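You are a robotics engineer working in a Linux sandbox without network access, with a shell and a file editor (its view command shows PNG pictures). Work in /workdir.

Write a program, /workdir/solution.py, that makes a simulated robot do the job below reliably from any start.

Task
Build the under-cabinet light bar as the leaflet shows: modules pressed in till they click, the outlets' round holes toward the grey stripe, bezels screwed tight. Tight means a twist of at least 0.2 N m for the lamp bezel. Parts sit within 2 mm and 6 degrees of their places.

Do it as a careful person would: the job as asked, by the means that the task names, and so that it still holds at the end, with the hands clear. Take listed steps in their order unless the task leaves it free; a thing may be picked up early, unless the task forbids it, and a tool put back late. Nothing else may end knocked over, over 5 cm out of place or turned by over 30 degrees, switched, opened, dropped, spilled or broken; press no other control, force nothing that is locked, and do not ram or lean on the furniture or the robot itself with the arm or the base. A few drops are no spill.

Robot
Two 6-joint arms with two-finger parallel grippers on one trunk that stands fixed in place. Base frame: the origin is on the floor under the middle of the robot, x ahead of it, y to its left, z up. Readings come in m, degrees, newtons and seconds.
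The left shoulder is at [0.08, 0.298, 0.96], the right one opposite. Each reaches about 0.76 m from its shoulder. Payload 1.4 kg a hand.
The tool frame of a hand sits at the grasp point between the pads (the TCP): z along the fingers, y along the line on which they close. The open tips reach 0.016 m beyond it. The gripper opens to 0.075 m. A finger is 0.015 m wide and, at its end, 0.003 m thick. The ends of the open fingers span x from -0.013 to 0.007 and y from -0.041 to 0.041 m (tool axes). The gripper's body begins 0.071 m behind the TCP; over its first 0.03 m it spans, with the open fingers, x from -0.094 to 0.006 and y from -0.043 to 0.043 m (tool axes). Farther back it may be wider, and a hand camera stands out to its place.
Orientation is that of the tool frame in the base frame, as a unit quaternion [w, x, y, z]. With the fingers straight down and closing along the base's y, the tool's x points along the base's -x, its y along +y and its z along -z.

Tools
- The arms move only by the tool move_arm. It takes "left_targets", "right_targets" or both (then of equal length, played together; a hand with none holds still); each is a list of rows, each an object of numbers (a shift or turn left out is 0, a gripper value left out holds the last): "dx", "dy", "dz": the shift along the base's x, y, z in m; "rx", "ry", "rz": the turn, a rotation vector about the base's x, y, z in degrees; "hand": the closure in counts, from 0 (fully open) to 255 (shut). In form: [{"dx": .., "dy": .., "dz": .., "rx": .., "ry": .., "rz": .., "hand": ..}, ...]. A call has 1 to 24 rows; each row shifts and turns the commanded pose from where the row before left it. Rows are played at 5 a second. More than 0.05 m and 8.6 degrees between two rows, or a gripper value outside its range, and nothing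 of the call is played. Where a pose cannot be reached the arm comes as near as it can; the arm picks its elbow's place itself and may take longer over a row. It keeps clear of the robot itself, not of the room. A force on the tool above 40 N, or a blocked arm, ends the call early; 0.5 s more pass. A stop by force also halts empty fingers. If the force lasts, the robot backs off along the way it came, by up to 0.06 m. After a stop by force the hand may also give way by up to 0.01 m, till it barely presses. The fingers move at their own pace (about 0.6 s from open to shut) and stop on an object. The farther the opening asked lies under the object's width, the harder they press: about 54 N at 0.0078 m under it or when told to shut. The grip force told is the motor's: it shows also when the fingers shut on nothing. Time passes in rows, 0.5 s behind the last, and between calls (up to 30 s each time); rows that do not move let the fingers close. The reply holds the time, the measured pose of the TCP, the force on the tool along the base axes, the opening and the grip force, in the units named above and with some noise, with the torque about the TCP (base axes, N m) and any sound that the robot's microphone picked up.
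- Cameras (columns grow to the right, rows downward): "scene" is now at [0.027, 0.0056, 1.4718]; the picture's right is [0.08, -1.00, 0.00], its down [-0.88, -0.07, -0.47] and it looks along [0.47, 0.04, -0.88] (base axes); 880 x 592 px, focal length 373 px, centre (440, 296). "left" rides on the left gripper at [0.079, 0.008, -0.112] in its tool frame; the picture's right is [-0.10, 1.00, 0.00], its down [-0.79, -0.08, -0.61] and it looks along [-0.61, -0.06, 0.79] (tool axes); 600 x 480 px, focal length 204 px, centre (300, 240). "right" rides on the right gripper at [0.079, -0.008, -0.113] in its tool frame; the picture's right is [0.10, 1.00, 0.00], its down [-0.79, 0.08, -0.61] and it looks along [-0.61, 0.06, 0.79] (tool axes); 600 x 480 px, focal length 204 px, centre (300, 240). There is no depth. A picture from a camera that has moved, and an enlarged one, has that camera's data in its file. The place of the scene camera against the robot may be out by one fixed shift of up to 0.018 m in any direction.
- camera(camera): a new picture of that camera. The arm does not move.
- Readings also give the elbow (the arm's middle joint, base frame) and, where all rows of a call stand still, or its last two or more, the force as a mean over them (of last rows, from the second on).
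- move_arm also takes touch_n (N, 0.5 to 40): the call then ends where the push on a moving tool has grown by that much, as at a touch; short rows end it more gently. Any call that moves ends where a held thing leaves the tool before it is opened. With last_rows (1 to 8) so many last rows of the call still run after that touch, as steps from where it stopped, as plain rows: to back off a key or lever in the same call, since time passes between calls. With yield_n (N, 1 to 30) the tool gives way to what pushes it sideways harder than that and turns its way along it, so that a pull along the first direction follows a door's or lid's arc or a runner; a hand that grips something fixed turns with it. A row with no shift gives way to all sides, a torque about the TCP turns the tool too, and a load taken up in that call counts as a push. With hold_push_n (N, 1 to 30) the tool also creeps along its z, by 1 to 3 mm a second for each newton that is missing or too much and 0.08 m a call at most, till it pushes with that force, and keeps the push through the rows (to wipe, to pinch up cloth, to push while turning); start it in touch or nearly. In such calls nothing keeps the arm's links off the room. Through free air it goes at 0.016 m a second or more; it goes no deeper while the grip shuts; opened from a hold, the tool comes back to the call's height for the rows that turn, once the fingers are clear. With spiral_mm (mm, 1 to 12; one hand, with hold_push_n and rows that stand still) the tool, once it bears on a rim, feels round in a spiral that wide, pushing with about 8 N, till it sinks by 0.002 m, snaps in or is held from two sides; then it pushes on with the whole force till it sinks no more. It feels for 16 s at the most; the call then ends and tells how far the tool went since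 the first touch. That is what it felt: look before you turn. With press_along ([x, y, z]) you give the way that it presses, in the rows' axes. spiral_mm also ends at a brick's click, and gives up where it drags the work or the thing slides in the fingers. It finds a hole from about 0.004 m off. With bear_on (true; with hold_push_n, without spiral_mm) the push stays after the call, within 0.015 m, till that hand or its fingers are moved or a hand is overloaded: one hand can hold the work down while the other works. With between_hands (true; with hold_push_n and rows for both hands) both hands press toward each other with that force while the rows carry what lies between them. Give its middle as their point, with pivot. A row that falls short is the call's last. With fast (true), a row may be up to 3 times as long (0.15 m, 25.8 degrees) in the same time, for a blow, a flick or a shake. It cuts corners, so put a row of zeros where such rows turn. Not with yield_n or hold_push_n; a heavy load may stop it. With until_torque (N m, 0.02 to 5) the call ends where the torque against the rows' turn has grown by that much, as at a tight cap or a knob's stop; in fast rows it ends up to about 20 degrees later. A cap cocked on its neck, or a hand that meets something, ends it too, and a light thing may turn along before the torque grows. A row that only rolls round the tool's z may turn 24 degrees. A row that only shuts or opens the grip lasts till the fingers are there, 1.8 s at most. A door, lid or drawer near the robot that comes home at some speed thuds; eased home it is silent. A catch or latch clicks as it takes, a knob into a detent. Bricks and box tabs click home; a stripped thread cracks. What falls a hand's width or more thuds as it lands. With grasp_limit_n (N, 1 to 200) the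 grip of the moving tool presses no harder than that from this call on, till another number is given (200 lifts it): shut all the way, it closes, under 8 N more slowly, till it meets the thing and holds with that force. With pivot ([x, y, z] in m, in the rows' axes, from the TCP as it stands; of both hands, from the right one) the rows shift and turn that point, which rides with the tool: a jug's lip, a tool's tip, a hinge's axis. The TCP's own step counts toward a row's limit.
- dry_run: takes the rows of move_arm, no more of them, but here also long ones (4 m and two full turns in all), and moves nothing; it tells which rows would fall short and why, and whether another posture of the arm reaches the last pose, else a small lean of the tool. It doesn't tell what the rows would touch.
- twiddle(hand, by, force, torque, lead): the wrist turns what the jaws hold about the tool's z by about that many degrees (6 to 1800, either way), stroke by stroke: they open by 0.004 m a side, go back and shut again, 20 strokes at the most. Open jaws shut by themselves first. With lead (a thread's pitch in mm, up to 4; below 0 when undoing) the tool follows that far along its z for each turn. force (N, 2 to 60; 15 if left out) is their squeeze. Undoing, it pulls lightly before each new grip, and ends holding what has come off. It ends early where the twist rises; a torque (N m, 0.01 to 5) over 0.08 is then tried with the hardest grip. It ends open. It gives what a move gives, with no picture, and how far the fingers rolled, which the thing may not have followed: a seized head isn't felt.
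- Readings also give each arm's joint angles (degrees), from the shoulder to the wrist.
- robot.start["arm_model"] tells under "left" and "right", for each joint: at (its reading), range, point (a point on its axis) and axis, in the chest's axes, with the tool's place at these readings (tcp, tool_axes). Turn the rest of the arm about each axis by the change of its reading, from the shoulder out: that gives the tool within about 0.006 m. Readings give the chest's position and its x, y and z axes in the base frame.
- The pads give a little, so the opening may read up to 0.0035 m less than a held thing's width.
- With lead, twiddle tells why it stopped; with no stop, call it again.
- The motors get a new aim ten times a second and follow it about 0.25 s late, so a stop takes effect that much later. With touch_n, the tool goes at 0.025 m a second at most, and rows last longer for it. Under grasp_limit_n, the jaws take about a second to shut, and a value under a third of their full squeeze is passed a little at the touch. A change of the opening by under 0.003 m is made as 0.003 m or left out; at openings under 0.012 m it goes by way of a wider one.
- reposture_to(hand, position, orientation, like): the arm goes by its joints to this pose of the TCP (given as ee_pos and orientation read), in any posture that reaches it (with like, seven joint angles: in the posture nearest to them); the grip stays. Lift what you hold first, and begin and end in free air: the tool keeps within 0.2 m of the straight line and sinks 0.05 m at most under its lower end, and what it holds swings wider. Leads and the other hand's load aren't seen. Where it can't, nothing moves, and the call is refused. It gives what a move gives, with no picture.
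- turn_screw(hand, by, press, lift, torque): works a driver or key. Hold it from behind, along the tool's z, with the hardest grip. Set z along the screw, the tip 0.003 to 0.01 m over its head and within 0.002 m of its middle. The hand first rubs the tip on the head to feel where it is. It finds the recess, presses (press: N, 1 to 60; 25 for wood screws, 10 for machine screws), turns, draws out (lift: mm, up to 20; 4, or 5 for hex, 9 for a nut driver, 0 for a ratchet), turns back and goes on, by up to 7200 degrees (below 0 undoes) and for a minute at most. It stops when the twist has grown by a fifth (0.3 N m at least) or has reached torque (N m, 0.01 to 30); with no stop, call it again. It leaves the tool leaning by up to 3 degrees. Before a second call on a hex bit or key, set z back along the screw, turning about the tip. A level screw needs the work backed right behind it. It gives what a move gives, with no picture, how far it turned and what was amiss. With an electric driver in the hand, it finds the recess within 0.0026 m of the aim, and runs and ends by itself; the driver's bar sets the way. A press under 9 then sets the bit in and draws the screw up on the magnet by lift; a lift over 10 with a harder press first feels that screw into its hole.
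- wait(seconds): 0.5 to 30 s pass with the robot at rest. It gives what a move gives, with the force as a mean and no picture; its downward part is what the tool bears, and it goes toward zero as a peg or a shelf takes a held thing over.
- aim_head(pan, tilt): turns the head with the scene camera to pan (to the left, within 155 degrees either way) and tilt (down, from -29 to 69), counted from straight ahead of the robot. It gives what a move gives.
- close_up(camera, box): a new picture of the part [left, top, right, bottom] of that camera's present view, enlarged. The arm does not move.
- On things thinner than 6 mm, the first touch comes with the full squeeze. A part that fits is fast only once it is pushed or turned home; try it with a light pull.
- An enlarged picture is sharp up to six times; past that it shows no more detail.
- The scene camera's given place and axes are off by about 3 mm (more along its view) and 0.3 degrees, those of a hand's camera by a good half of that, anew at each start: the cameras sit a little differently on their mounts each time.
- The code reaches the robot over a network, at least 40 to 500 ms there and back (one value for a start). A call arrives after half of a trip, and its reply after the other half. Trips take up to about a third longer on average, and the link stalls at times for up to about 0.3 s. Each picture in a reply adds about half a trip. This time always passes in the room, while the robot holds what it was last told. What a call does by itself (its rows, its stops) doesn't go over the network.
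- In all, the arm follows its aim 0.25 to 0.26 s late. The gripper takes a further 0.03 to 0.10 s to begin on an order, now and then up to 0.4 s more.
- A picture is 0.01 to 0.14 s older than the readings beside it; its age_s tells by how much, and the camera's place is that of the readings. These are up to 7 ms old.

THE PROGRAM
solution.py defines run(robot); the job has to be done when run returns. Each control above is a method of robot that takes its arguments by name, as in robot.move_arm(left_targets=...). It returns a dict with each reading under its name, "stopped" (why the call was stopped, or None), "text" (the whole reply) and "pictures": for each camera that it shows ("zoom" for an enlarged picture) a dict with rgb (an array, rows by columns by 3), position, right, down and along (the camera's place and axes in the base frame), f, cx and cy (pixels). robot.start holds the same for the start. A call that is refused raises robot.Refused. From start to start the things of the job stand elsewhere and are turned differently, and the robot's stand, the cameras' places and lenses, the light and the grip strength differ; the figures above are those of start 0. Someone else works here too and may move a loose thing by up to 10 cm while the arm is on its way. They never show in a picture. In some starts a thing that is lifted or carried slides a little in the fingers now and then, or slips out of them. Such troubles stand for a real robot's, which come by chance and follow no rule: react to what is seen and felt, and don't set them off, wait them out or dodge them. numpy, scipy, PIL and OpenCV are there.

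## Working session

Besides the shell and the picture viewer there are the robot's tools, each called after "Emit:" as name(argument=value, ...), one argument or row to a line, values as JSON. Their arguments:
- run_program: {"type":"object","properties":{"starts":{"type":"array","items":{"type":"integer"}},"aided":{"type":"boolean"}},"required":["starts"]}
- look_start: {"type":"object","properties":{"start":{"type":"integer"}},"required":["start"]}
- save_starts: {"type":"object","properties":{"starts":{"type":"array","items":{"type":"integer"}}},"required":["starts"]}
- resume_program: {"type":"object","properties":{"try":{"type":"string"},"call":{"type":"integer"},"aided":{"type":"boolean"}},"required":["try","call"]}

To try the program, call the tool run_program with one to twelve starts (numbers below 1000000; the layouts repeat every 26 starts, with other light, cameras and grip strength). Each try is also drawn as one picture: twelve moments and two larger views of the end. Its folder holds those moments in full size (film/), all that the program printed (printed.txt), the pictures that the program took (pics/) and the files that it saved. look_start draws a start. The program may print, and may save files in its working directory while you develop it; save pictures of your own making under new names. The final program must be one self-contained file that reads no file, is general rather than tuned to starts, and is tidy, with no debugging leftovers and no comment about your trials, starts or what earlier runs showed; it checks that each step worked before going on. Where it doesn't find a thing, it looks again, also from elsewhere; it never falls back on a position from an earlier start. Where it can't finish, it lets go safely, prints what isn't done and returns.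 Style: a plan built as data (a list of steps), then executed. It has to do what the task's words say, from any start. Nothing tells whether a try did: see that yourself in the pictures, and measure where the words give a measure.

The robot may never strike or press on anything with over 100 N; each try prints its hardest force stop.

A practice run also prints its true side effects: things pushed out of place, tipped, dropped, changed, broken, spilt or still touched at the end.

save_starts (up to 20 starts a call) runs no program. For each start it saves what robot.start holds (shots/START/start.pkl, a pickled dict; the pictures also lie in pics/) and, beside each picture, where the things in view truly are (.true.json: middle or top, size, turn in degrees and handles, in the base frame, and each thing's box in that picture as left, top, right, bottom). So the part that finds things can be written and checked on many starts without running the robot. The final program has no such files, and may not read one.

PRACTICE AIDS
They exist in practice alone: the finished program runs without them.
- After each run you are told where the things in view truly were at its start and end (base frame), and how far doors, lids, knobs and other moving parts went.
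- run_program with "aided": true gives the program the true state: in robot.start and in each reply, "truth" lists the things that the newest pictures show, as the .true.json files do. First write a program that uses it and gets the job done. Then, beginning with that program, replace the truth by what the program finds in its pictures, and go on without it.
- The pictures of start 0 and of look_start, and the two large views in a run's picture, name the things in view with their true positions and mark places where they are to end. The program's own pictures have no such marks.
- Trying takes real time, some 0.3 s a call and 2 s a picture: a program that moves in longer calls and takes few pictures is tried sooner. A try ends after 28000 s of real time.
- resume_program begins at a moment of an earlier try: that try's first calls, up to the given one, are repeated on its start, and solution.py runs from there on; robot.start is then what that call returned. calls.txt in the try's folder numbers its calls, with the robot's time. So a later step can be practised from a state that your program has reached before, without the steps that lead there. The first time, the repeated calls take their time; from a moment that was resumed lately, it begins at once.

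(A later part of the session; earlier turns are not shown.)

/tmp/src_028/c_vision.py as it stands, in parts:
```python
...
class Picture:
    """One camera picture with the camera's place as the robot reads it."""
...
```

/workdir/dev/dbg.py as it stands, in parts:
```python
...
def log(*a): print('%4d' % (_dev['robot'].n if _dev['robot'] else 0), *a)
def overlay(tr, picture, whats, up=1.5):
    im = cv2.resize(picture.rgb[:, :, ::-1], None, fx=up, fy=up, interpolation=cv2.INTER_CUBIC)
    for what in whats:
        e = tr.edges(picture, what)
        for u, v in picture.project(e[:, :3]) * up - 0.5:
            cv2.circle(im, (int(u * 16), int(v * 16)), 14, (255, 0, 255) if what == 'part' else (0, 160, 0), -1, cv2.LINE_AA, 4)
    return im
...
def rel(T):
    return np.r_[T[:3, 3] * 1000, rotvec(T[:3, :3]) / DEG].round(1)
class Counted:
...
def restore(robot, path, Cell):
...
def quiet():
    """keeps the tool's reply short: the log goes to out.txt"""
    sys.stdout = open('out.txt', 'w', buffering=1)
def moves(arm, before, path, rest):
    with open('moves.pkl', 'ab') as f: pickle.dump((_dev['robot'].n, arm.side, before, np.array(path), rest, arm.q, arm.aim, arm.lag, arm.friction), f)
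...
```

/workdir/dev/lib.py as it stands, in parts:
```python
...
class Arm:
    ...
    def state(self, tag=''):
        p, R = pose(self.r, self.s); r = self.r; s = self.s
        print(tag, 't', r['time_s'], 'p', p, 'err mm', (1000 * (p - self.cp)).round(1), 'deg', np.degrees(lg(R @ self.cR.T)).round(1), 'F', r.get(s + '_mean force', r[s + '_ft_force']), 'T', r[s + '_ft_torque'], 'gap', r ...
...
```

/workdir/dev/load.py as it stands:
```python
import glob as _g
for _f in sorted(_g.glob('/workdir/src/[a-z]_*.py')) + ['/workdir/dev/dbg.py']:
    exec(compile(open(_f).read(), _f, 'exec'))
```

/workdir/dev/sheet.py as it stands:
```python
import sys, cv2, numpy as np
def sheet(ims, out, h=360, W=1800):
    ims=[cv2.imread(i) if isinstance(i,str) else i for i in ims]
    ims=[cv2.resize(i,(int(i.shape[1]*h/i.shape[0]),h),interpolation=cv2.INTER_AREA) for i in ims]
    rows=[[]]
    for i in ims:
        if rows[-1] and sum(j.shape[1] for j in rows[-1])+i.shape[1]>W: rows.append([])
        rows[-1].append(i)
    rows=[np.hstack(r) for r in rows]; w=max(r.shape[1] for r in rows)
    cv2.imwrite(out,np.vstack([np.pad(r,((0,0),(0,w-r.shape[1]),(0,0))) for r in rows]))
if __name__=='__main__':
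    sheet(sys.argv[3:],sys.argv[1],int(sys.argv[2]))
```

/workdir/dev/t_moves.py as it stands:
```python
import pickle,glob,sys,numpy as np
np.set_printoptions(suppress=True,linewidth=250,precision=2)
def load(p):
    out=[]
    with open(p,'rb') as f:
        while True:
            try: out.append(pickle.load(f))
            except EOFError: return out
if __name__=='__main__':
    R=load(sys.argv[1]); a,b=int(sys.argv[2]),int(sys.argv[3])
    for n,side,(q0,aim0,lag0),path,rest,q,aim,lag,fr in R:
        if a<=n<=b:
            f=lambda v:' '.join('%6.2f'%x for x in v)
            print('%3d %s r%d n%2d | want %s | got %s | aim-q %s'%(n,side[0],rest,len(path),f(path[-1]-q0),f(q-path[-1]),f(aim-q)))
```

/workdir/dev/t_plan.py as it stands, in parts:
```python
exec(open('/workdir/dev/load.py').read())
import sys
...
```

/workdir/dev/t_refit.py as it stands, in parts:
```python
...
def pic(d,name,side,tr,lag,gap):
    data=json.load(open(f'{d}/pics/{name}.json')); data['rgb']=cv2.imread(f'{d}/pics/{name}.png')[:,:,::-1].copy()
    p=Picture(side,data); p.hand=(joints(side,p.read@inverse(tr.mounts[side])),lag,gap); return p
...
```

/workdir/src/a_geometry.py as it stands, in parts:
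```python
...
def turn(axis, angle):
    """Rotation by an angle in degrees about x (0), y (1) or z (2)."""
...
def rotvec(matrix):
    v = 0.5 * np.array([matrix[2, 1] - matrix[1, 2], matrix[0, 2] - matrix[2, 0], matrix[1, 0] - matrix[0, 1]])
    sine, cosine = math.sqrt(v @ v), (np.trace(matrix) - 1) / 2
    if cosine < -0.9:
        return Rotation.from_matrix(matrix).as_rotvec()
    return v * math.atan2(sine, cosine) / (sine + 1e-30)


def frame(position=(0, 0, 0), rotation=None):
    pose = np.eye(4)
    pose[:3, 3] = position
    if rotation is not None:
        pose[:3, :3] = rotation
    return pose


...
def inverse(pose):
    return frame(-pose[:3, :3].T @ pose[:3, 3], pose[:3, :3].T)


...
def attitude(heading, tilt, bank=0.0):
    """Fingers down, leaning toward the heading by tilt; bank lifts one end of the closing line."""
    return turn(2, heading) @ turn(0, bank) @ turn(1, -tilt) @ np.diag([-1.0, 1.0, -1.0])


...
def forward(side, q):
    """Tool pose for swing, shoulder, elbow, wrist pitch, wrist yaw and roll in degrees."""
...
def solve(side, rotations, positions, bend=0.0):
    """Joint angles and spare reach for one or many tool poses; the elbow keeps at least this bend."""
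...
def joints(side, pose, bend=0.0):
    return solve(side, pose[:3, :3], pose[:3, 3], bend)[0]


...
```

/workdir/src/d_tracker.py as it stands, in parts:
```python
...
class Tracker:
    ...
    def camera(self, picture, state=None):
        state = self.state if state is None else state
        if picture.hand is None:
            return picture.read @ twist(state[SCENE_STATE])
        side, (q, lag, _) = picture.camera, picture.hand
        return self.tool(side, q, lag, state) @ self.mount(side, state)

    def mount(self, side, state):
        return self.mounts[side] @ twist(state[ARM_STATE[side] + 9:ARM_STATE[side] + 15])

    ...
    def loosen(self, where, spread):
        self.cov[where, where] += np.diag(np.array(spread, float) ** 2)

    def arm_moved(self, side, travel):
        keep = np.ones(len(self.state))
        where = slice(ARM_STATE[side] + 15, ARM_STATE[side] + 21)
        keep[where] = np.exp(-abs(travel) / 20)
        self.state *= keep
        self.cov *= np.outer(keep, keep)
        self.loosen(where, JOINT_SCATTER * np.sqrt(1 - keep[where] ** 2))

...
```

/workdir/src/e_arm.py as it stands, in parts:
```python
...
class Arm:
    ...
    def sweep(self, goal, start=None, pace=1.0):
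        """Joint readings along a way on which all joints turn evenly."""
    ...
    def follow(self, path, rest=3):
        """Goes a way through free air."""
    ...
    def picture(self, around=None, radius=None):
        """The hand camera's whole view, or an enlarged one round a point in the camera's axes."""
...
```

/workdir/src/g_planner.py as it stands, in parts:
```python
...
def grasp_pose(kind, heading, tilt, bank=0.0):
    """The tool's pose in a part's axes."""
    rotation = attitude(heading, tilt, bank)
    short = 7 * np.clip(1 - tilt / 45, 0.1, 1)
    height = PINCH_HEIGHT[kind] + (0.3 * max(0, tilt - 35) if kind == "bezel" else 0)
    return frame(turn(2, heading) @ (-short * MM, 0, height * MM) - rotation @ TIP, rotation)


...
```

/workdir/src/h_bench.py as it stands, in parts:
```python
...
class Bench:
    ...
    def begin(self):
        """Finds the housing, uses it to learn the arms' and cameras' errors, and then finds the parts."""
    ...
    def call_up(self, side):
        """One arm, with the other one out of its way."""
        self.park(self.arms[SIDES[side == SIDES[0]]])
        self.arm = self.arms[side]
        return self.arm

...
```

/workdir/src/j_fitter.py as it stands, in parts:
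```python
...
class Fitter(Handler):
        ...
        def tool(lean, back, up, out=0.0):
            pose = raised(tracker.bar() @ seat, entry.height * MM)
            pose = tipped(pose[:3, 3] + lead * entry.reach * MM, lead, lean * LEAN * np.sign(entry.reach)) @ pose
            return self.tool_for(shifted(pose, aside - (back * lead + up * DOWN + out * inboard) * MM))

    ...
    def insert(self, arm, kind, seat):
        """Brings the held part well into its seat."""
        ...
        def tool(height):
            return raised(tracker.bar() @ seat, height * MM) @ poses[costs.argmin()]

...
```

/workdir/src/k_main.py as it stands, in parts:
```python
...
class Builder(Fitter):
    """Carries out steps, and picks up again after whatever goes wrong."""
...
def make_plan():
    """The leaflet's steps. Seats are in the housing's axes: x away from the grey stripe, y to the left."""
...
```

```bash
cd /workdir && ls runs/030_start3/pics | sed -n '1,12p'; grep -c "camera\|close_up" runs/030_start3/calls.txt; head -734 runs/030_start3/calls.txt | grep -c "camera\|close_up"; ls runs/030_start3/pics | tail -5; du -sh runs; df -h /workdir | tail -1; nproc; free -g | head -2
```

```text
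000_left.json
000_left.png
000_right.json
000_right.png
000_scene.json
000_scene.png
003_scene.json
003_scene.png
006_left.json
006_left.png
007_right.json
007_right.png
311
217
990_zoom.png
993_right.json
993_right.png
994_zoom.json
994_zoom.png
3.0G	runs
/dev/vda        252G  4.5G   77G   6% /
2
               total        used        free      shared  buff/cache   available
Mem:               3           0           2           0           0           3
```

```bash
cd /workdir && cat > dev/replay.py <<'EOF'
import sys,json,os; sys.path.insert(0,'/workdir/dev')
from t_moves import load
exec(open('/workdir/dev/load.py').read())
class R: pass
def pic_name(d,call):
    names=sorted({f[:-5] for f in os.listdir(d+'/pics') if f.endswith('.json') and not f.startswith('000_') and 'true' not in f},key=lambda n:int(n.split('_')[0]))
    calls=[int(l.split()[0]) for l in open(d+'/calls.txt') if l.split()[-1] in ('camera','close_up')]
    calls=calls[len(calls)-len(names):]
    return names[calls.index(call)]
def pic(d,call,side,tr,lag=None,gap=None):
    name=pic_name(d,call)
    data=json.load(open(f'{d}/pics/{name}.json')); data['rgb']=cv2.imread(f'{d}/pics/{name}.png')[:,:,::-1].copy()
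    p=Picture(side,data)
    if side!='scene': p.hand=(joints(side,p.read@inverse(tr.mounts[side])),lag,gap)
    return p
EOF
cat > /tmp/t.py <<'EOF'
exec(open('/workdir/dev/replay.py').read())
for d,ck,calls in (('runs/030_start3',14,(734,783,814,845)),('runs/030_start7',14,(1009,)),):
  for call in calls:
    c=restore(R(),d+'/ck_%d.pkl'%ck,Builder); tr=c.tracker
    m=[r for r in load(d+'/moves.pkl') if r[0]<=call][-1]; side=m[1]
    tr.arm_moved(side,np.ones(6)*100)
    P=[pic(d,n,side,tr,m[7],0.0378) for n in (call-1,call)]
    print(call,side,'q',P[0].hand[0],m[5], 'state',tr.state[ARM_STATE[side]:][:9])
    tr.follow(SHAPES['lens'],inverse(grasp_pose('lens',0,15)),np.ones(6),side)
    s0,c0=tr.state.copy(),tr.cov.copy(); k=ARM_STATE[side]
    for loose in (0,0.5,1,2):
        tr.state,tr.cov=s0.copy(),c0.copy(); tr.loosen(slice(k+15,k+21),np.ones(6)*loose); tr.loosen(BAR_STATE,NUDGED)
        sh=tr.fit(P,'bar',22,(-4,-2,0,2,4),least=0.1)
        print('  ',loose,'%.2f'%sh,np.round((tr.state-s0)[k+15:k+21]+(tr.state-s0)[k:k+6],2),(tr.state-s0)[BAR_STATE], rel(inverse(tr.tool(side,P[0].hand[0],m[7],s0))@tr.tool(side,P[0].hand[0],m[7])))
    cv2.imwrite('/tmp/o%d.png'%call,np.hstack([overlay(tr,p,['bar','part']) for p in P]))
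EOF
python /tmp/t.py; grep -n "bar 0.[123]" runs/030_start7/out.txt | cut -c1-120
```

```text
734 right q [28.3 70.7 11.5 88.1 -0.5 -3.5] [28.3 71.  10.8 88.5 -0.6 -3.4] state [-0.3  0.8 -1.   2.4  0.5  1.9 -0.   0.2  4.2]
   0 0.39 [ 0.   0.4  0.3  0.3  0.1 -0.1] [2.8 4.4 0.2] [ 4.3 -0.2  5.7  0.   1.2 -0.1]
   0.5 0.28 [0.3 0.8 0.6 0.2 0.9 0.2] [-0.5 -1.3  0. ] [ 6.1 -0.   8.3  0.9  1.6 -0. ]
   1 0.25 [0.8 0.8 0.5 0.2 2.1 0.8] [-0.2 -0.9  0.1] [5.4 1.7 7.5 2.  1.5 0. ]
   2 0.25 [0.9 0.7 0.5 0.1 2.2 1. ] [ 0.  -0.1  0. ] [4.9 2.4 7.5 2.1 1.4 0. ]
783 right q [29.1 71.2  9.7 88.6  0.1 -2.9] [29.1 71.7  8.9 89.   0.1 -2.9] state [-0.3  0.8 -1.   2.4  0.5  1.9 -0.   0.2  4.2]
   0 0.52 [ 0.2  0.8  0.5  0.2  0.2 -0. ] [2.6 1.2 0.4] [ 6.5  1.5 10.3  0.1  1.8 -0.2]
   0.5 0.35 [ 0.8  0.3  0.1 -0.2 -0.4  0.7] [-0.5 -2.5  0.1] [ 0.1  9.3  2.8 -0.5  0.1 -0.2]
   1 0.36 [ 1.   0.3  0.  -0.2 -0.4  0.9] [-0.6 -1.3 -0. ] [ 0.  10.6  2.7 -0.6  0.1 -0. ]
   2 0.37 [ 1.3  0.7  0.5 -0.3  3.9  1.8] [0.7 0.5 0.2] [3.  1.8 7.5 3.7 0.8 0.5]
814 right q [ 28.3  70.9  10.9  88.9  -5.2 -22.6] [ 28.3  71.2  10.4  88.9  -5.3 -22.7] state [-0.3  0.8 -1.   2.4  0.5  1.9 -0.   0.2  4.2]
   0 0.50 [ 0.   0.6  0.4  0.4  0.1 -0.1] [2.9 3.9 0.3] [ 6.   1.5  8.5 -0.5  1.6  0. ]
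   0.5 0.49 [-0.1  0.8  0.7  0.6 -0.  -0.1] [1.7 2.3 0.3] [ 7.8  1.3  8.1 -0.7  1.9  0.1]
   1 0.48 [-0.2  0.7  0.8  0.7 -0.1 -0.2] [1.4 1.7 0.2] [ 8.5  1.1  7.9 -0.9  2.   0.1]
   2 0.48 [-0.3 -0.1  0.4  0.5 -0.3 -0.1] [0.6 0.6 0.1] [ 3.7 -0.4 -0.  -0.5  0.6  0.2]
845 right q [28.6 71.7  9.2 88.8 -0.1 -3.1] [28.6 71.2  9.6 88.  -0.2 -3.1] state [-0.3  0.8 -1.   2.4  0.5  1.9 -0.   0.2  4.2]
   0 0.43 [ 0.1  0.7  0.4  0.6  0.2 -0.2] [5.1 7.2 0.4] [ 7.6  0.   9.3  0.1  2.  -0.2]
   0.5 0.36 [0.3 0.6 0.2 0.  1.  0.1] [2.7 2.4 0.5] [ 3.3 -0.2  6.   1.   0.9 -0.3]
   1 0.32 [ 0.8  0.8  0.4 -0.1  2.4  0.8] [2.1 1.7 0.5] [3.8 0.8 7.3 2.3 1.1 0. ]
   2 0.32 [ 0.9  0.5  1.  -0.7  2.7  1. ] [2.6 2.8 0.5] [2.8 1.6 8.2 2.5 0.8 0. ]
591: 890   look 0.75 [-0.1 -0.1  0.1  0.5 -1.   0. ] bar 0.17 [588.2 -20.4   0.5]
609: 924   look 0.75 [-0.4 -0.4  0.9  1.1 -1.  -0. ] bar 0.17 [587.3 -18.1   0.3]
660:1008   look 0.85 [ 0.1  0.  -0.3  0.2 -0.2 -0. ] bar 0.24 [589.  -18.2   1.3]
678:1043   look 0.88 [ 0.5  0.3 -1.6  0.1 -0.1  0. ] bar 0.18 [588.4 -21.    0.7]
697:1077   look 0.87 [-0.1 -0.1  0.1  0.4  0.  -0. ] bar 0.16 [588.3 -20.8   0.8]
713:1109   look 0.84 [ 0.5  0.4 -0.3  0.5  0.1 -0. ] bar 0.14 [588.2 -20.6   0.7]
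730:1142   look 0.87 [ 0.4  0.2 -0.1  0.3 -0.2  0. ] bar 0.15 [588.2 -20.4   0.7]
756:1193   look 0.88 [ 0.6  0.4 -0.4  0.5 -0.3 -0. ] bar 0.17 [588.  -20.    0.7]Traceback (most recent call last):
  File "/tmp/t.py", line 7, in <module>
    P=[pic(d,n,side,tr,m[7],0.0378) for n in (call-1,call)]
       ~~~^^^^^^^^^^^^^^^^^^^^^^^^^
  File "<string>", line 11, in pic
  File "<string>", line 9, in pic_name
ValueError: 1009 is not in list
```

```bash
cd /workdir && cat > /tmp/t.py <<'EOF'
exec(open('/workdir/dev/replay.py').read())
for d,ck,calls in (('runs/030_start3',14,(783,)),('runs/030_start7',14,(1008,)),):
  for call in calls:
    c=restore(R(),d+'/ck_%d.pkl'%ck,Builder); tr=c.tracker
    m=[r for r in load(d+'/moves.pkl') if r[0]<=call][-1]; side=m[1]
    tr.arm_moved(side,np.ones(6)*100)
    P=[pic(d,n,side,tr,m[7],0.0378) for n in (call-1,call)]
    print(call,side,'q',P[0].hand[0],m[5],m[3][-1],m[6], 'state',tr.state[ARM_STATE[side]:][:9])
    print(rel(P[0].read@inverse(tr.mounts[side])),rel(forward(side,P[0].hand[0])), solve(side,*(lambda T:(T[:3,:3],T[:3,3]))(P[0].read@inverse(tr.mounts[side]))))
    tr.follow(SHAPES['lens'],inverse(grasp_pose('lens',0,15)),np.ones(6),side)
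    cv2.imwrite('/tmp/o%d.png'%call,np.hstack([overlay(tr,p,['bar','part']) for p in P]))
EOF
python /tmp/t.py; python dev/sheet.py /tmp/s.png 720 /tmp/o783.png /tmp/o1008.png
```

```text
783 right q [29.1 71.2  9.7 88.6  0.1 -2.9] [29.1 71.7  8.9 89.   0.1 -2.9] [29.1 70.6 11.  87.8 -0.1 -3. ] [28.8 71.7 10.2 88.4 -0.6 -3.3] state [-0.3  0.8 -1.   2.4  0.5  1.9 -0.   0.2  4.2]
[515.3 -49.5 840.5 -46.7 163.2   3.4] [515.3 -49.5 840.5 -46.7 163.2   3.4] (array([29.1, 71.2,  9.7, 88.6,  0.1, -2.9]), np.float64(0.001832983137406874))
1008 right q [11.4 71.2 10.5 88.5  1.9  0.8] [11.4 71.1 10.8 88.4  1.8  0.7] [11.5 70.9 11.  88.   2.   0.5] [11.8 71.9 10.5 88.9  2.5  1. ] state [ 0.   0.7 -0.6 -3.1 -1.6  0.5 -0.2  0.2  3.1]
[ 567.7 -202.5  837.1  -15.5  169.4   -1.2] [ 567.7 -202.5  837.1  -15.5  169.4   -1.2] (array([11.4, 71.2, 10.5, 88.5,  1.9,  0.8]), np.float64(0.002143924044190171))
```

View /tmp/s.png

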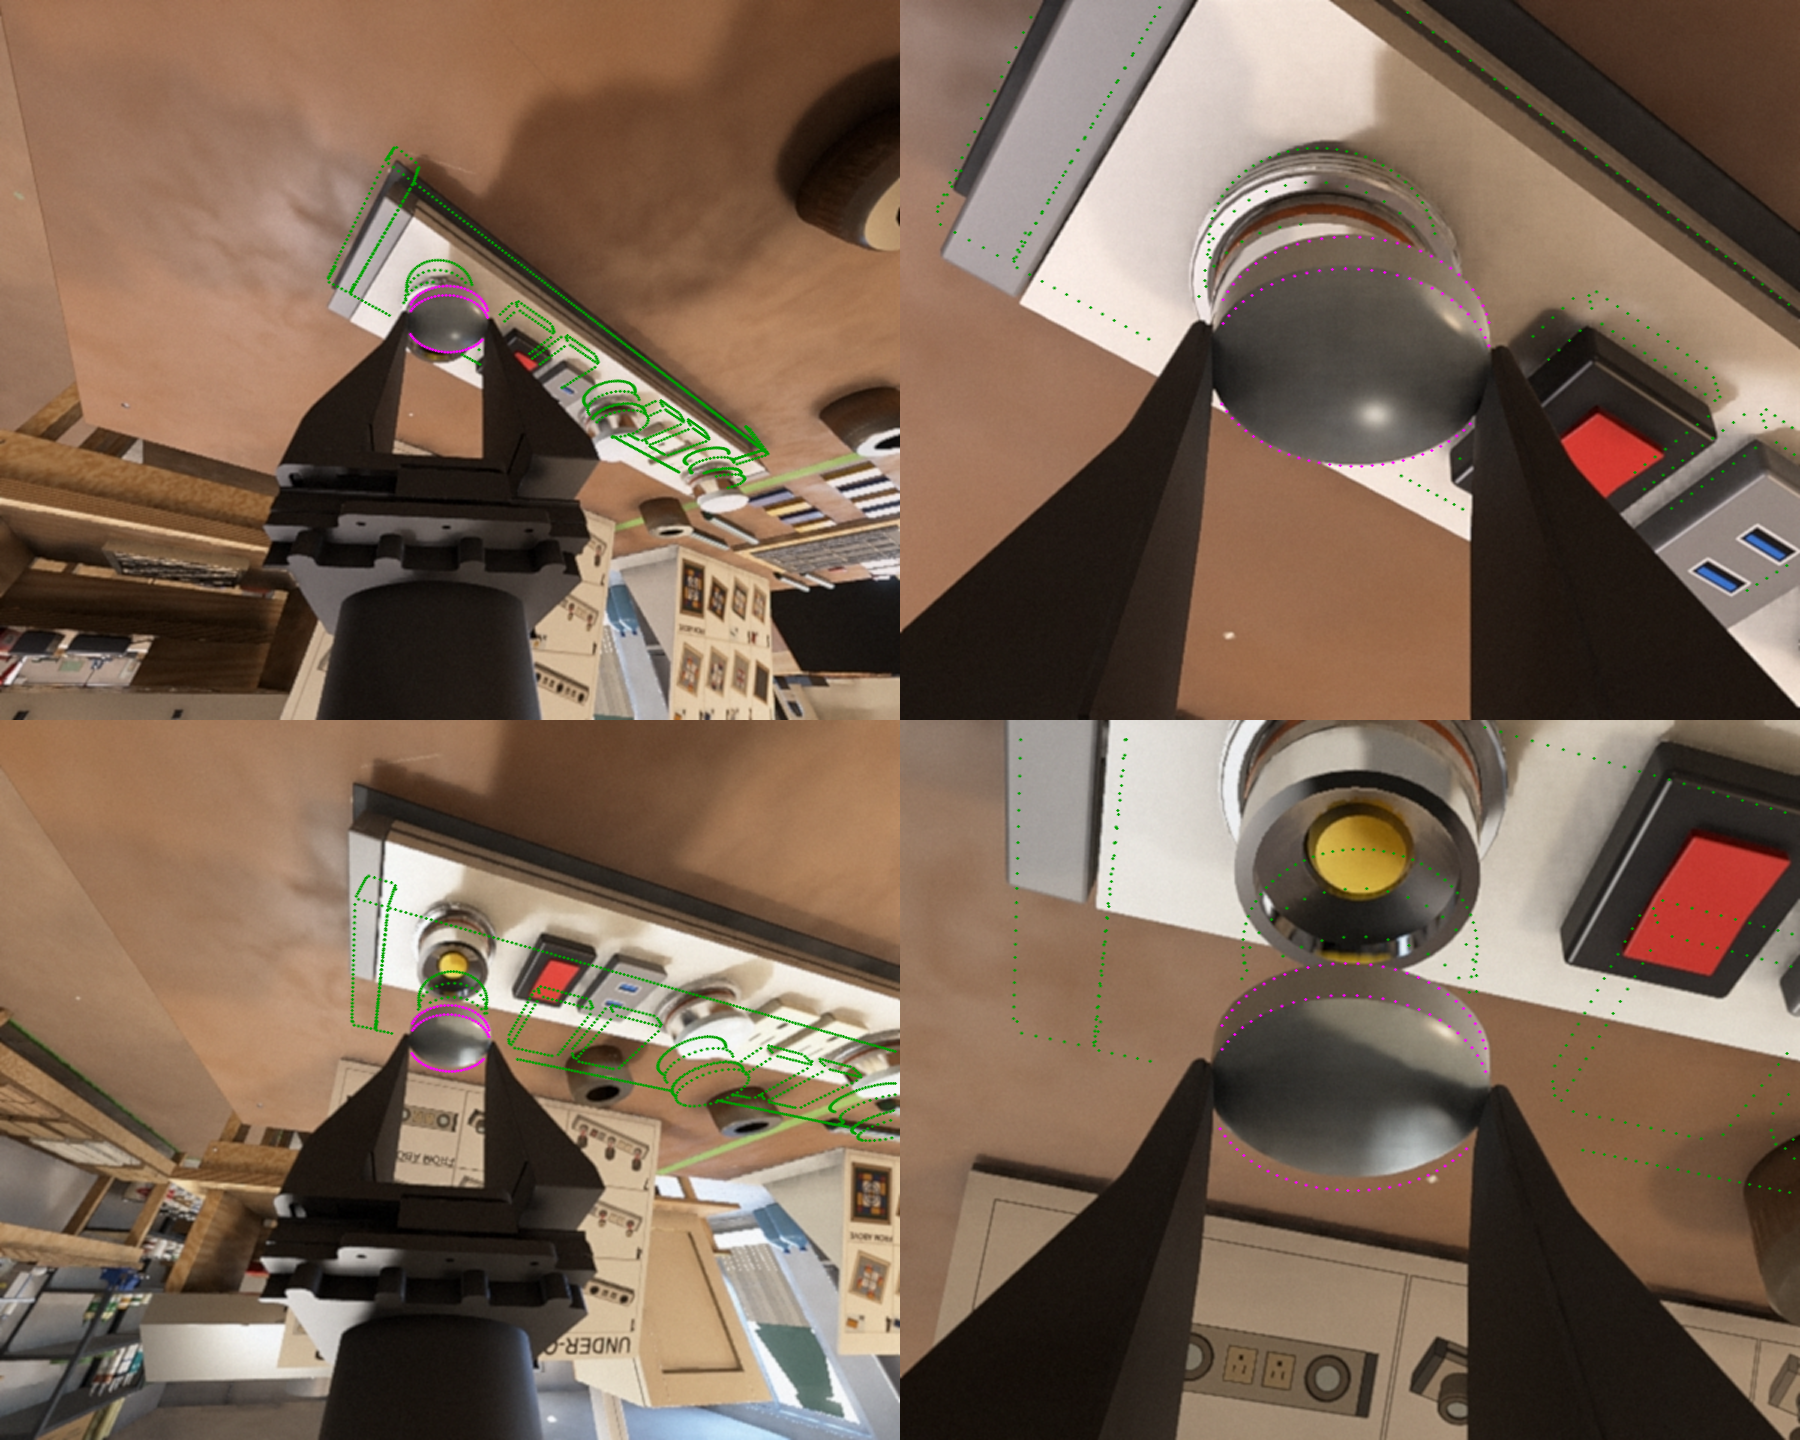

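```bash
cd /workdir && cat > /tmp/t.py <<'EOF'
exec(open('/workdir/dev/replay.py').read())
for d,ck,calls in (('runs/030_start3',14,(783,)),('runs/030_start7',14,(1008,1043)),):
  for call in calls:
    c=restore(R(),d+'/ck_%d.pkl'%ck,Builder); tr=c.tracker
    m=[r for r in load(d+'/moves.pkl') if r[0]<=call][-1]; side=m[1]
    tr.arm_moved(side,np.ones(6)*100); k=ARM_STATE[side]
    P=[pic(d,n,side,tr,m[7],0.0378) for n in (call-1,call)]
    tr.follow(SHAPES['lens'],inverse(grasp_pose('lens',0,15)),np.ones(6),side)
    s0=tr.state.copy(); cam0=tr.camera(P[0]); best=(0,)
    rng=np.random.default_rng(0)
    for trial in range(14):
        tr.state=s0.copy(); tr.cov=np.zeros_like(tr.cov); tr.loosen(slice(k+9,k+15),(20,20,20,4,4,4))
        if trial: tr.state[k+9:k+15]+=rng.normal(size=6)*(5,10,10,2,1,1)
        sh=tr.fit(P,'bar',45,(-3,0,3),least=0.1)
        for _ in range(2):
            tr.cov=np.zeros_like(tr.cov); tr.loosen(slice(k+9,k+15),(20,20,20,4,4,4)); sh=tr.fit(P,'bar',5,(-1,0,1),least=0.1)
        if sh>best[0]: best=(sh,tr.state.copy())
        if sh>.65: break
    tr.state=best[1]; cam=tr.camera(P[0]); mt=tr.mount(side,s0)
    T0,T=cam0@inverse(mt),cam@inverse(mt)
    print(call,'%.2f'%best[0],'tool shift',(T-T0)[:3,3]*1000,rotvec(T[:3,:3]@T0[:3,:3].T)/DEG,'q',P[0].hand[0],'true',solve(side,T[:3,:3],T[:3,3]),tr.state[BAR_STATE])
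    cv2.imwrite('/tmp/o%d.png'%call,np.hstack([overlay(tr,p,['bar']) for p in P]))
EOF
python /tmp/t.py; grep "head: bar\|calibrated" runs/030_start7/out.txt | cut -c1-100;  sed -n 575,612p runs/030_start7/out.txt | cut -c1-150
```

```text
783 0.48 tool shift [ -8.7  -2.4 -11.9] [-0.9  1.2 -0.2] q [29.1 71.2  9.7 88.6  0.1 -2.9] true (array([29.2, 68.5, 18.4, 86.4,  1. , -0.4]), np.float64(0.006647583975326166)) [524.  117.8  -0.7]
1008 0.67 tool shift [15.1  3.9 21.3] [ 0.9 -4.1 -0.5] q [11.4 71.2 10.5 88.5  1.9  0.8] true (array([11.4, 74.3,  0. , 88.5,  0.2,  1.7]), np.float64(-0.0006550353473602222)) [588.1 -19.7   0.6]
1043 0.58 tool shift [20.   2.8 22.6] [ 1.7 -4.9 -0.4] q [11.8 72.6  9.4 89.2  1.9  1.2] true (array([11.6, 75.1,  0. , 87.8, -0.5,  1.7]), np.float64(-0.0018096969882793745)) [588.1 -19.7   0.6]
  22 calibrated {'left': np.int64(6), 'right': np.int64(6)} [585.9 -23.7   0.7] [  0.2 -11.3  -1.3  
  29 head: bar 0.98 [585.9 -23.9   0.6] (np.float64(0.5856545056350145), np.float64(-0.0239098705979
 317 head: bar 0.91 [586.1 -23.6   0.6] (np.float64(0.5855774102790339), np.float64(-0.0321187069473
 341 head: bar 0.91 [588.5 -21.5   1. ] (np.float64(0.5883470005123819), np.float64(-0.0212028183477
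 842 head: bar 0.76 [588.5 -21.1   0.7] (np.float64(0.5883072696058205), np.float64(-0.0144157805651
 909 head: bar 0.76 [588.5 -21.1   0.8] (np.float64(0.5882940075941255), np.float64(-0.0144273400529
 943 head: bar 0.76 [588.4 -21.2   0.8] (np.float64(0.5882821693022398), np.float64(-0.0144342849753
1027 head: bar 0.75 [588.6 -21.3   0.8] (np.float64(0.5882746448443835), np.float64(-0.0144436023467
1063 head: bar 0.75 [588.4 -21.    0.8] (np.float64(0.588254939859095), np.float64(-0.01442966560634
1096 head: bar 0.75 [588.3 -20.8   0.8] (np.float64(0.5882402691594477), np.float64(-0.0144213746578
1128 head: bar 0.75 [588.2 -20.5   0.8] (np.float64(0.5882285906650225), np.float64(-0.0144100541665
1161 head: bar 0.76 [588.1 -20.3   0.8] (np.float64(0.5882187348524598), np.float64(-0.0130323768527
1178 head: bar 0.75 [588.1 -20.1   0.8] (np.float64(0.5882106776533074), np.float64(-0.0130251103253
 868   in? [ 1.3 -0.8  0.2 -0.3 -0.8  0.1]
 874   look 0.73 [ 1.1 -0.3 -0.  -0.2 -0.1  0. ] bar 0.74 [588.3 -22.    0.7]
 874   sits [ 1.1 -0.3 -0.  -0.2 -0.1 -0. ]
 874 CKPT 13 t=1162
 874 ===== middle lens
 874 choose lens [ 511.5 -150.1    0. ] right [ 1.4 54.  20.  33.   0. ]
 879   look 0.79 [-0.5  0.4  0.   0.   0.   0. ] bar 0.68 [588.6 -20.7   0.5]
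 879   sighted lens [-0.5  0.4  0.   0.   0.   0. ] facing 1.00
 879   settle [ 0.  -1.7  7.3]
 880   settle [ 2.7 -0.8  3.7]
 882   look 0.74 [-1.   0.8  0.1  0.   0.   0. ]
 882   settle [ 1.1 -2.3  2.3]
 883   settle [ 0.3 -2.4  0.5]
 884   shut 36.8
 886   look 0.80 [-0.1  0.   0.   0.5 -0.9 -0. ]
 886   mount cost 1.2 held [-0.8  0.1  0.3  0.3  0.9  0.1]
 890   look 0.75 [-0.1 -0.1  0.1  0.5 -1.   0. ] bar 0.17 [588.2 -20.4   0.5]
middle lens: the housing isn't where it was
 895   look 0.76 [ 0.6  0.2  0.4  2.8 -6.9  0. ]
 899   set down [ 0.7  1.4  2.   0.4 -0.4  0.2]
 909 head: bar 0.76 [588.5 -21.1   0.8] (np.float64(0.5882940075941255), np.float64(-0.014427340052974268), np.float64(1.0))
 909 survey 5 lens(354,-59) lens(378,-258) bezel(698,-11) bezel(337,223) bezel(709,195)
 909 choose lens [354.6 -59.9   0. ] right [ 1.4 54.  40.  33.   0. ]
 912   look 0.79 [-0.5  2.6  0.1  0.   0.   0. ] bar 0.64 [588.2 -18.7   0.4]
 912   sighted lens [-0.5  2.6  0.1  0.   0.   0. ] facing 1.00
 912   settle [-5.8 -2.2 13.8]
 913   settle [ 0.4 -4.1 -2.2]
 914   settle [ 2.4 -2.5 -1.3]
 916   look 0.74 [-0.9  2.9  0.1  0.   0.   0. ]
 916   settle [ 2.  -1.8  2.6]
 917   settle [ 0.6 -0.3  1.1]
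 918   shut 36.8
 920   look 0.78 [ 0.  -0.1  0.7  1.1 -1.1 -0. ]
 920   mount cost 1.2 held [-1.   0.2  0.6  0.3  1.2  0.2]
 924   look 0.75 [-0.4 -0.4  0.9  1.1 -1.  -0. ] bar 0.17 [587.3 -18.1   0.3]
middle lens: the housing isn't where it was
 929   look 0.73 [ 0.2  0.1  0.7  2.1 -2.2 -0.2]
 933   set down [ 0.5 -1.   1.6 -0.2 -0.1  0. ]
```

```bash
cd /workdir && cat > solution.py <<'EOF'
exec(open('/workdir/dev/load.py').read())
def run(robot):
    quiet(); plan = make_plan()
    c = Builder(Counted(robot), plan); c.begin(); tr = c.tracker
    side = 'right'; arm = c.call_up(side); k = ARM_STATE[side]
    s0, c0 = tr.state.copy(), tr.cov.copy()
    log('state', s0[k:k + 9])
    for tilt in (8, 30):
        last = s0.copy()
        for elbow in (60, 40, 30, 24, 20, 17, 14, 12, 10, 20, 40):
            rs = np.arange(0.3, 0.8, 0.0005)
            poses = np.array([frame(ARM_BASE[side] * (1, 1, 0) + turn(2, 28) @ (r, 0, 0.85), attitude(28, tilt)) for r in rs])
            qs, _ = solve(side, poses[:, :3, :3], poses[:, :3, 3])
            q = qs[abs(qs[:, 2] - elbow).argmin()]
            tr.state, tr.cov = s0.copy(), c0.copy()
            arm.follow(arm.sweep(q, pace=0.7))
            p = arm.picture()
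            tr.state = s0.copy(); cam0 = tr.camera(p)
            tr.state = last.copy()
            for span in (25, 5):
                tr.cov = np.zeros_like(c0); tr.loosen(slice(k + 9, k + 15), (10, 10, 10, 2, 2, 2))
                sh = tr.fit([p], 'bar', span, (-2, 0, 2), least=0.1)
            if sh > 0.7: last = tr.state.copy()
            mt = tr.mount(side, s0); T0, T = cam0 @ inverse(mt), tr.camera(p) @ inverse(mt)
            log(tilt, elbow, '%.2f' % sh, 'q', arm.q, 'read', np.array(arm.reply[side + '_joint angles']), 'shift', (T - T0)[:3, 3] @ turn(2, 28) * 1000, rotvec(T[:3, :3] @ T0[:3, :3].T) @ turn(2, 28) / DEG, arm.reply[side + '_ft_force'])
EOF
```

```text
(no output)
```

Emit:
run_program(
  starts=[7,3],
)

```text
start 7: the program ran to its end; ended at 85 s after 73 calls; force stops 0; side effects: none; picture: runs/031_start7/film.png
truly, at the start (base frame, m): reflector middle [0.476, 0.081, 0.746], turned 25.0 degrees; frosted lens middle [0.349, -0.135, 0.746], turned 8.0 degrees; reflector middle [0.425, -0.113, 0.746], turned 3.0 degrees; frosted lens middle [0.497, -0.157, 0.746], turned 99.0 degrees; reflector middle [0.428, 0.189, 0.746], turned 104.0 degrees; frosted lens middle [0.362, -0.262, 0.746], turned 127.0 degrees; end cover middle [0.452, -0.385, 0.755], turned 106.0 degrees; end cover middle [0.704, 0.297, 0.755], turned -39.0 degrees; lamp module middle [0.324, 0.057, 0.75], turned -15.0 degrees; lamp bezel middle [0.329, 0.22, 0.759], turned 154.0 degrees; lamp module middle [0.365, -0.021, 0.75], turned -160.0 degrees; lamp bezel middle [0.701, 0.186, 0.759], turned -90.0 degrees; lamp module middle [0.542, 0.246, 0.75], turned 14.0 degrees; lamp bezel middle [0.686, -0.021, 0.759], turned 90.0 degrees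; outlet module middle [0.464, -0.043, 0.756], turned -128.0 degrees; outlet module middle [0.694, -0.31, 0.756], turned -16.0 degrees
truly, at the end (base frame, m): reflector middle [0.476, 0.081, 0.746], turned 25.0 degrees; frosted lens middle [0.349, -0.135, 0.746], turned 8.0 degrees; reflector middle [0.425, -0.113, 0.746], turned 3.0 degrees; frosted lens middle [0.497, -0.157, 0.746], turned 99.0 degrees; reflector middle [0.428, 0.189, 0.746], turned 104.0 degrees; frosted lens middle [0.362, -0.262, 0.746], turned 127.0 degrees; end cover middle [0.452, -0.385, 0.755], turned 106.0 degrees; end cover middle [0.704, 0.297, 0.755], turned -39.0 degrees; lamp module middle [0.324, 0.057, 0.75], turned -15.0 degrees; lamp bezel middle [0.329, 0.22, 0.759], turned 154.0 degrees; lamp module middle [0.365, -0.021, 0.75], turned -160.0 degrees; lamp bezel middle [0.701, 0.186, 0.759], turned -90.0 degrees; lamp module middle [0.542, 0.246, 0.75], turned 14.0 degrees; lamp bezel middle [0.686, -0.021, 0.759], turned 90.0 degrees; outlet module middle [0.464, -0.043, 0.756], turned -128.0 degrees; outlet module middle [0.694, -0.31, 0.756], turned -16.0 degrees

start 3: the program ran to its end; ended at 95 s after 73 calls; force stops 0; side effects: none; picture: runs/031_start3/film.png
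truly, at the start (base frame, m): reflector middle [0.326, 0.199, 0.746], turned -28.0 degrees; frosted lens middle [0.515, -0.163, 0.746], turned -66.0 degrees; reflector middle [0.281, -0.154, 0.746], turned 102.0 degrees; frosted lens middle [0.418, -0.102, 0.746], turned -95.0 degrees; reflector middle [0.288, -0.066, 0.746], turned 165.0 degrees; frosted lens middle [0.384, -0.006, 0.746], turned -54.0 degrees; end cover middle [0.674, -0.1, 0.755], turned -44.0 degrees; end cover middle [0.427, 0.155, 0.755], turned -34.0 degrees; lamp module middle [0.357, 0.448, 0.75], turned 51.0 degrees; lamp bezel middle [0.637, 0.429, 0.759], turned 12.0 degrees; lamp module middle [0.548, 0.448, 0.75], turned -91.0 degrees; lamp bezel middle [0.394, 0.348, 0.759], turned 88.0 degrees; lamp module middle [0.406, 0.263, 0.75], turned -116.0 degrees; lamp bezel middle [0.335, 0.091, 0.759], turned -28.0 degrees; outlet module middle [0.458, -0.239, 0.756], turned -113.0 degrees; outlet module middle [0.623, 0.207, 0.756], turned 171.0 degrees
truly, at the end (base frame, m): reflector middle [0.326, 0.199, 0.746], turned -28.0 degrees; frosted lens middle [0.515, -0.163, 0.746], turned -66.0 degrees; reflector middle [0.281, -0.154, 0.746], turned 102.0 degrees; frosted lens middle [0.418, -0.102, 0.746], turned -95.0 degrees; reflector middle [0.288, -0.066, 0.746], turned 165.0 degrees; frosted lens middle [0.384, -0.006, 0.746], turned -54.0 degrees; end cover middle [0.674, -0.1, 0.755], turned -44.0 degrees; end cover middle [0.427, 0.155, 0.755], turned -34.0 degrees; lamp module middle [0.357, 0.448, 0.75], turned 51.0 degrees; lamp bezel middle [0.637, 0.429, 0.759], turned 12.0 degrees; lamp module middle [0.548, 0.448, 0.75], turned -91.0 degrees; lamp bezel middle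 [0.394, 0.348, 0.759], turned 88.0 degrees; lamp module middle [0.406, 0.263, 0.75], turned -116.0 degrees; lamp bezel middle [0.335, 0.091, 0.759], turned -28.0 degrees; outlet module middle [0.458, -0.239, 0.756], turned -113.0 degrees; outlet module middle [0.623, 0.207, 0.756], turned 171.0 degrees
```

```bash
cd /workdir && cat runs/031_start*/out.txt | cut -c1-220
```

```text
  22 calibrated {'left': np.int64(6), 'right': np.int64(6)} [522.2 118.8  -0.4] [ 7.1  1.1 -8.3  0.2  0.1  0.7]
  29 head: bar 0.93 [522.2 119.   -0.4] (np.float64(0.52218624678644), np.float64(0.11915423701494512), np.float64(0.0))
  29 survey 18 cover(669,-102) cover(424,153) outlet(620,205) outlet(453,-239) usb(745,-148) switch(593,-206) lamp(548,447) lamp(404,263) lamp(357,447) reflector(276,-154) reflector(283,-65) reflector(323,198) lens(381,-
  29 state [-0.1  0.8 -0.9  2.2  0.5  2.1  0.2  0.2  2.8]
  31 8 60 0.95 q [28.4 43.8 59.5 68.8 -0.4  0.1] read [28.4 43.7  0.  73.3 55.  89.6  0.1] shift [ 1.2 -0.2 -0.6] [ 0.  -0.3  0.4] [-7.5, -3.9, 0.8]
  33 8 40 0.93 q [27.6 54.3 39.9 77.8 -0.3 -0. ] read [27.7 54.4  0.  53.6 64.1 89.7  0. ] shift [ 0.3 -1.9  0.5] [-0.   0.1  0.1] [-9.6, -5.2, -1.6]
  35 8 30 0.93 q [28.  59.9 29.8 82.5 -0.1  0. ] read [28.  59.8  0.  43.6 68.8 89.9  0. ] shift [ 0.3 -2.5  0.7] [-0.   0.1  0. ] [-11.9, -5.8, -1.4]
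  37 8 24 0.93 q [27.9 63.  23.5 85.5 -0.2 -0. ] read [27.9 63.2  0.  37.  71.9 89.9  0. ] shift [-0.1 -2.6  1. ] [-0.   0.3  0.1] [-10.5, -6.2, -1.1]
  39 8 20 0.95 q [28.  64.8 20.2 87.1 -0.1  0. ] read [27.9 64.7  0.  34.2 73.2 89.9  0. ] shift [-0.3 -2.2  1. ] [0.  0.4 0. ] [-10.0, -6.0, -0.6]
  41 8 17 0.93 q [28.  66.9 16.1 89.2 -0.1  0. ] read [27.9 66.7  0.  30.4 75.1 89.9  0. ] shift [-1.2 -2.3  0.9] [-0.   0.3  0. ] [-10.0, -4.7, -1.0]
  43 8 14 0.93 q [28.  68.7 12.8 90.8 -0.1  0. ] read [28.  68.6  0.  26.8 76.9 89.9  0. ] shift [-2.6 -2.2  0.6] [-0.   0.3  0. ] [-7.8, -3.7, -0.2]
  45 8 12 0.94 q [28.  69.6 10.7 91.8 -0.   0. ] read [28.  69.7  0.  24.4 78.  89.9  0. ] shift [-4.1 -2.6  0.2] [-0.   0.3  0. ] [-8.2, -3.8, -0.5]
  47 8 10 0.92 q [28.  71.2 10.1 92.   0.   0.1] read [28.  71.6  0.  23.1 78.6 90.   0. ] shift [-4.8 -2.4 -0.4] [0.  0.6 0. ] [4.6, 1.9, -0.5]
  49 8 20 0.93 q [28.  64.6 19.8 86.8 -0.1 -0. ] read [28.  64.7  0.  33.4 73.2 90.   0. ] shift [-0.6 -2.4  0.7] [0.1 0.3 0. ] [8.5, 4.5, 0.7]
  51 8 40 0.91 q [28.  54.4 40.5 77.3 -0.1 -0.1] read [28.  54.3  0.  54.5 63.4 90.   0. ] shift [ 0.2 -2.2 -0.4] [-0.  -0.2  0.1] [8.1, 4.2, 0.9]
  53 30 60 0.90 q [28.  45.3 60.6 44.6  0.2  0.1] read [28.  45.4  0.  74.1 31.  90.2  0.1] shift [-0.1 -2.2 -0.1] [-0.1  0.3  0.1] [7.5, 4.1, -0.3]
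  55 30 40 0.92 q [28.  55.7 39.6 53.9  0.2  0. ] read [28.  55.7  0.  53.4 40.1 90.1  0. ] shift [ 0.3 -2.4  0.4] [-0.1  0.4  0.1] [-10.6, -6.4, -0.1]
  57 30 30 0.91 q [28.  61.4 29.6 58.9  0.1  0. ] read [28.  61.3  0.  43.5 45.  90.   0. ] shift [ 0.3 -2.5  0.4] [-0.1  0.4  0.1] [-11.8, -5.5, -1.3]
  59 30 24 0.92 q [28.  64.2 24.4 61.2  0.1  0.1] read [28.  64.3  0.  38.1 47.5 90.   0. ] shift [-0.1 -2.9  0.6] [-0.1  0.4  0.1] [-10.8, -6.0, -1.4]
  61 30 20 0.93 q [28.  66.1 20.9 62.7  0.2  0. ] read [28.  66.1  0.  34.6 49.1 90.   0. ] shift [-0.3 -2.8  0.6] [-0.1  0.4  0.1] [-11.9, -6.1, -1.1]
  63 30 17 0.93 q [28.  67.4 18.2 64.1  0.2  0.1] read [28.  67.4  0.  32.  50.3 90.   0. ] shift [-0.8 -3.3  0. ] [0.  0.6 0.1] [-10.9, -5.7, -1.2]
  65 30 14 0.93 q [27.9 69.  15.2 65.6 -0.  -0.1] read [27.9 68.9  0.  29.1 51.7 90.   0. ] shift [-1.6 -2.9  0. ] [-0.   0.5  0.1] [-10.8, -6.2, -0.7]
  67 30 12 0.92 q [28.  71.4 10.7 68.1  0.1  0.1] read [28.  71.7  0.  23.7 54.8 90.   0. ] shift [-4.5 -2.8 -0.8] [-0.   0.5  0. ] [-7.0, -4.2, -0.3]
  69 30 10 0.93 q [27.9 72.1  9.  69.  -0.2  0. ] read [27.9 72.2  0.  22.4 55.4 89.8  0. ] shift [-5.5 -2.2 -0.9] [-0.   0.5  0.1] [-7.5, -5.0, 0.9]
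  71 30 20 0.93 q [28.  67.2 18.6 64.2 -0.1 -0. ] read [28.  67.3  0.  32.1 50.6 90.   0. ] shift [ 1.6 -2.9  4.2] [-0.1 -0.4  0.1] [9.1, 4.7, 0.5]
  73 30 40 0.92 q [28.  56.5 39.9 54.3  0.   0. ] read [28.  56.6  0.  53.5 40.5 90.   0. ] shift [-0.1 -2.5  0.2] [-0.1  0.3  0. ] [7.5, 4.4, 0.1]
  22 calibrated {'left': np.int64(6), 'right': np.int64(6)} [585.7 -24.4   0.6] [  0.7 -12.5  -1.3   0.2  -0.1  -0.3]
  29 head: bar 0.98 [585.7 -24.6   0.6] (np.float64(0.5857207997833458), np.float64(-0.025287908235130385), np.float64(1.0))
  29 survey 18 cover(466,-381) cover(711,303) outlet(707,-303) outlet(475,-38) usb(696,-90) switch(512,-298) lamp(334,59) lamp(549,250) lamp(377,-16) reflector(436,-109) reflector(436,192) reflector(485,86) lens(360,-131
  29 state [-0.2 -0.6  0.3 -3.4 -1.6  0.7  0.4  0.1  2. ]
  31 8 60 0.94 q [28.4 43.6 60.  68.4 -1.4 -1.8] read [28.4 43.7  0.  73.6 54.8 88.5 -1.8] shift [-1.5 -0.1 -1.2] [ 0.2 -0.1  0.7] [-7.1, -2.8, -0.8]
  33 8 40 0.91 q [27.7 55.  38.5 78.4  0.4 -0.1] read [27.7 55.   0.  52.3 64.7 90.5 -0.1] shift [-2.5 -0.1 -1. ] [-0.2  0.2 -0.1] [-9.4, -5.1, -0.5]
  35 8 30 0.92 q [28.  59.8 29.7 82.9  0.4  0.1] read [28.  59.7  0.  43.6 69.1 90.3  0.1] shift [-3.  -0.7 -1.5] [-0.1  0.2 -0.1] [-9.8, -6.1, -1.0]
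  37 8 24 0.92 q [27.9 63.3 22.6 85.8  0.   0. ] read [27.9 63.2  0.  36.6 71.9 90.1  0. ] shift [-3.8 -0.3 -1.7] [-0.1  0.1 -0. ] [-8.3, -4.6, -0.7]
  39 8 20 0.91 q [28.  64.5 21.1 86.5  0.1  0.1] read [28.  64.3  0.  35.3 72.5 90.1  0.1] shift [-4.4 -0.7 -1.9] [-0.1  0.1  0. ] [-10.3, -5.9, -0.7]
  41 8 17 0.91 q [28.  66.8 16.4 88.7  0.1  0. ] read [28.  66.3  0.  31.1 74.3 90.1  0. ] shift [-5.7 -0.2 -1.9] [-0.1  0.2  0.1] [-8.5, -4.8, 0.6]
  43 8 14 0.90 q [27.9 67.5 14.7 89.4  0.1  0.1] read [27.9 67.4  0.  28.5 75.6 90.1  0. ] shift [-6.6  0.1 -2.4] [-0.1  0.2  0.2] [-7.8, -4.2, 0.1]
  45 8 12 0.89 q [27.9 71.3  8.2 93.   0.1 -0.1] read [27.9 71.4  0.  21.7 79.4 90.1  0. ] shift [-7.8  0.6 -1.8] [-0.1 -0.   0.2] [3.0, 1.7, 1.5]
  47 8 10 0.90 q [27.9 69.5 13.1 91.1  0.   0. ] read [27.9 69.6  0.  26.6 77.5 90.1  0.1] shift [-7.9  0.4 -1.8] [-0.1  0.1  0.1] [-0.1, -0.6, -2.5]
  49 8 20 0.90 q [27.9 65.4 21.  87.1  0.1 -0. ] read [27.9 65.2  0.  35.1 73.2 90.1  0. ] shift [-6.7  0.6 -3.2] [-0.1  0.5  0.2] [-2.5, -1.4, -2.6]
  51 8 40 0.92 q [27.8 54.4 41.1 77.9 -0.   0. ] read [27.8 54.4  0.  54.9 64.1 90.   0. ] shift [-3.9  1.1 -2.5] [-0.2  0.4  0.2] [-3.2, -1.6, -3.4]
  53 30 60 0.94 q [28.  45.  59.9 43.6  0.1  0.4] read [28.  45.1  0.  73.5 29.9 90.   0.4] shift [-1.3 -0.1 -0.9] [-0.1  0.1  0.2] [7.5, 3.3, 0.1]
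  55 30 40 0.94 q [27.9 55.4 40.  53.2 -0.1 -0.1] read [27.9 55.6  0.  53.5 39.6 90.   0.1] shift [-2.2  0.8 -1.6] [-0.2  0.2  0.3] [-10.3, -5.6, -1.0]
  57 30 30 0.95 q [28.  61.1 30.2 58.4  0.   0. ] read [28.  61.1  0.  43.9 44.7 90.1  0.1] shift [-2.9  0.6 -1.8] [-0.2  0.3  0.2] [-11.1, -5.6, -1.1]
  59 30 24 0.95 q [28.  63.6 25.5 60.5  0.2  0.2] read [28.  63.6  0.  39.3 46.7 90.1  0.1] shift [-3.6  0.6 -2. ] [-0.2  0.3  0.3] [-11.6, -6.4, -0.5]
  61 30 20 0.96 q [28.  66.3 19.  63.2  0.1  0.1] read [27.9 66.5  0.  32.5 49.7 90.   0.1] shift [-4.1  1.  -2.1] [-0.1  0.2  0.4] [-3.4, -1.5, 0.0]
  63 30 17 0.95 q [28.  68.7 15.7 65.4  0.   0.1] read [28.  68.8  0.  29.2 51.8 90.   0.1] shift [-5.5  0.3 -2.6] [-0.1  0.2  0.3] [-4.9, -2.6, 1.0]
  65 30 14 0.95 q [27.9 69.1 15.  65.8 -0.   0. ] read [28.  69.1  0.  28.7 52.1 90.   0.1] shift [-5.9  0.6 -2.6] [-0.1  0.3  0.3] [-5.3, -2.9, -0.3]
  67 30 12 0.94 q [27.9 69.7 13.7 66.4 -0.   0. ] read [27.9 69.8  0.  27.4 52.8 90.   0.1] shift [-6.9  1.  -2.3] [-0.2  0.3  0.4] [-5.5, -2.7, 0.7]
  69 30 10 0.95 q [27.9 73.6  6.1 70.3 -0.1  0. ] read [28.  73.5  0.  20.1 56.4 90.   0.1] shift [-7.6  0.9 -1.4] [-0.2  0.   0.3] [1.3, 0.9, 2.0]
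  71 30 20 0.21 q [28.  64.3 21.7 62.  -0.   0.1] read [28.  64.4  0.  35.1 48.4 90.1  0.1] shift [-12.2   7.7   5.9] [-2.2 -1.7  1.5] [-9.6, -4.8, -1.5]
  73 30 40 0.94 q [27.9 58.2 40.1 55.5 -0.   0. ] read [28.  58.2  0.  54.  41.7 90.1  0. ] shift [-2.6  0.3 -1.2] [-0.3  0.1  0.3] [-0.7, 1.1, -2.2]
```

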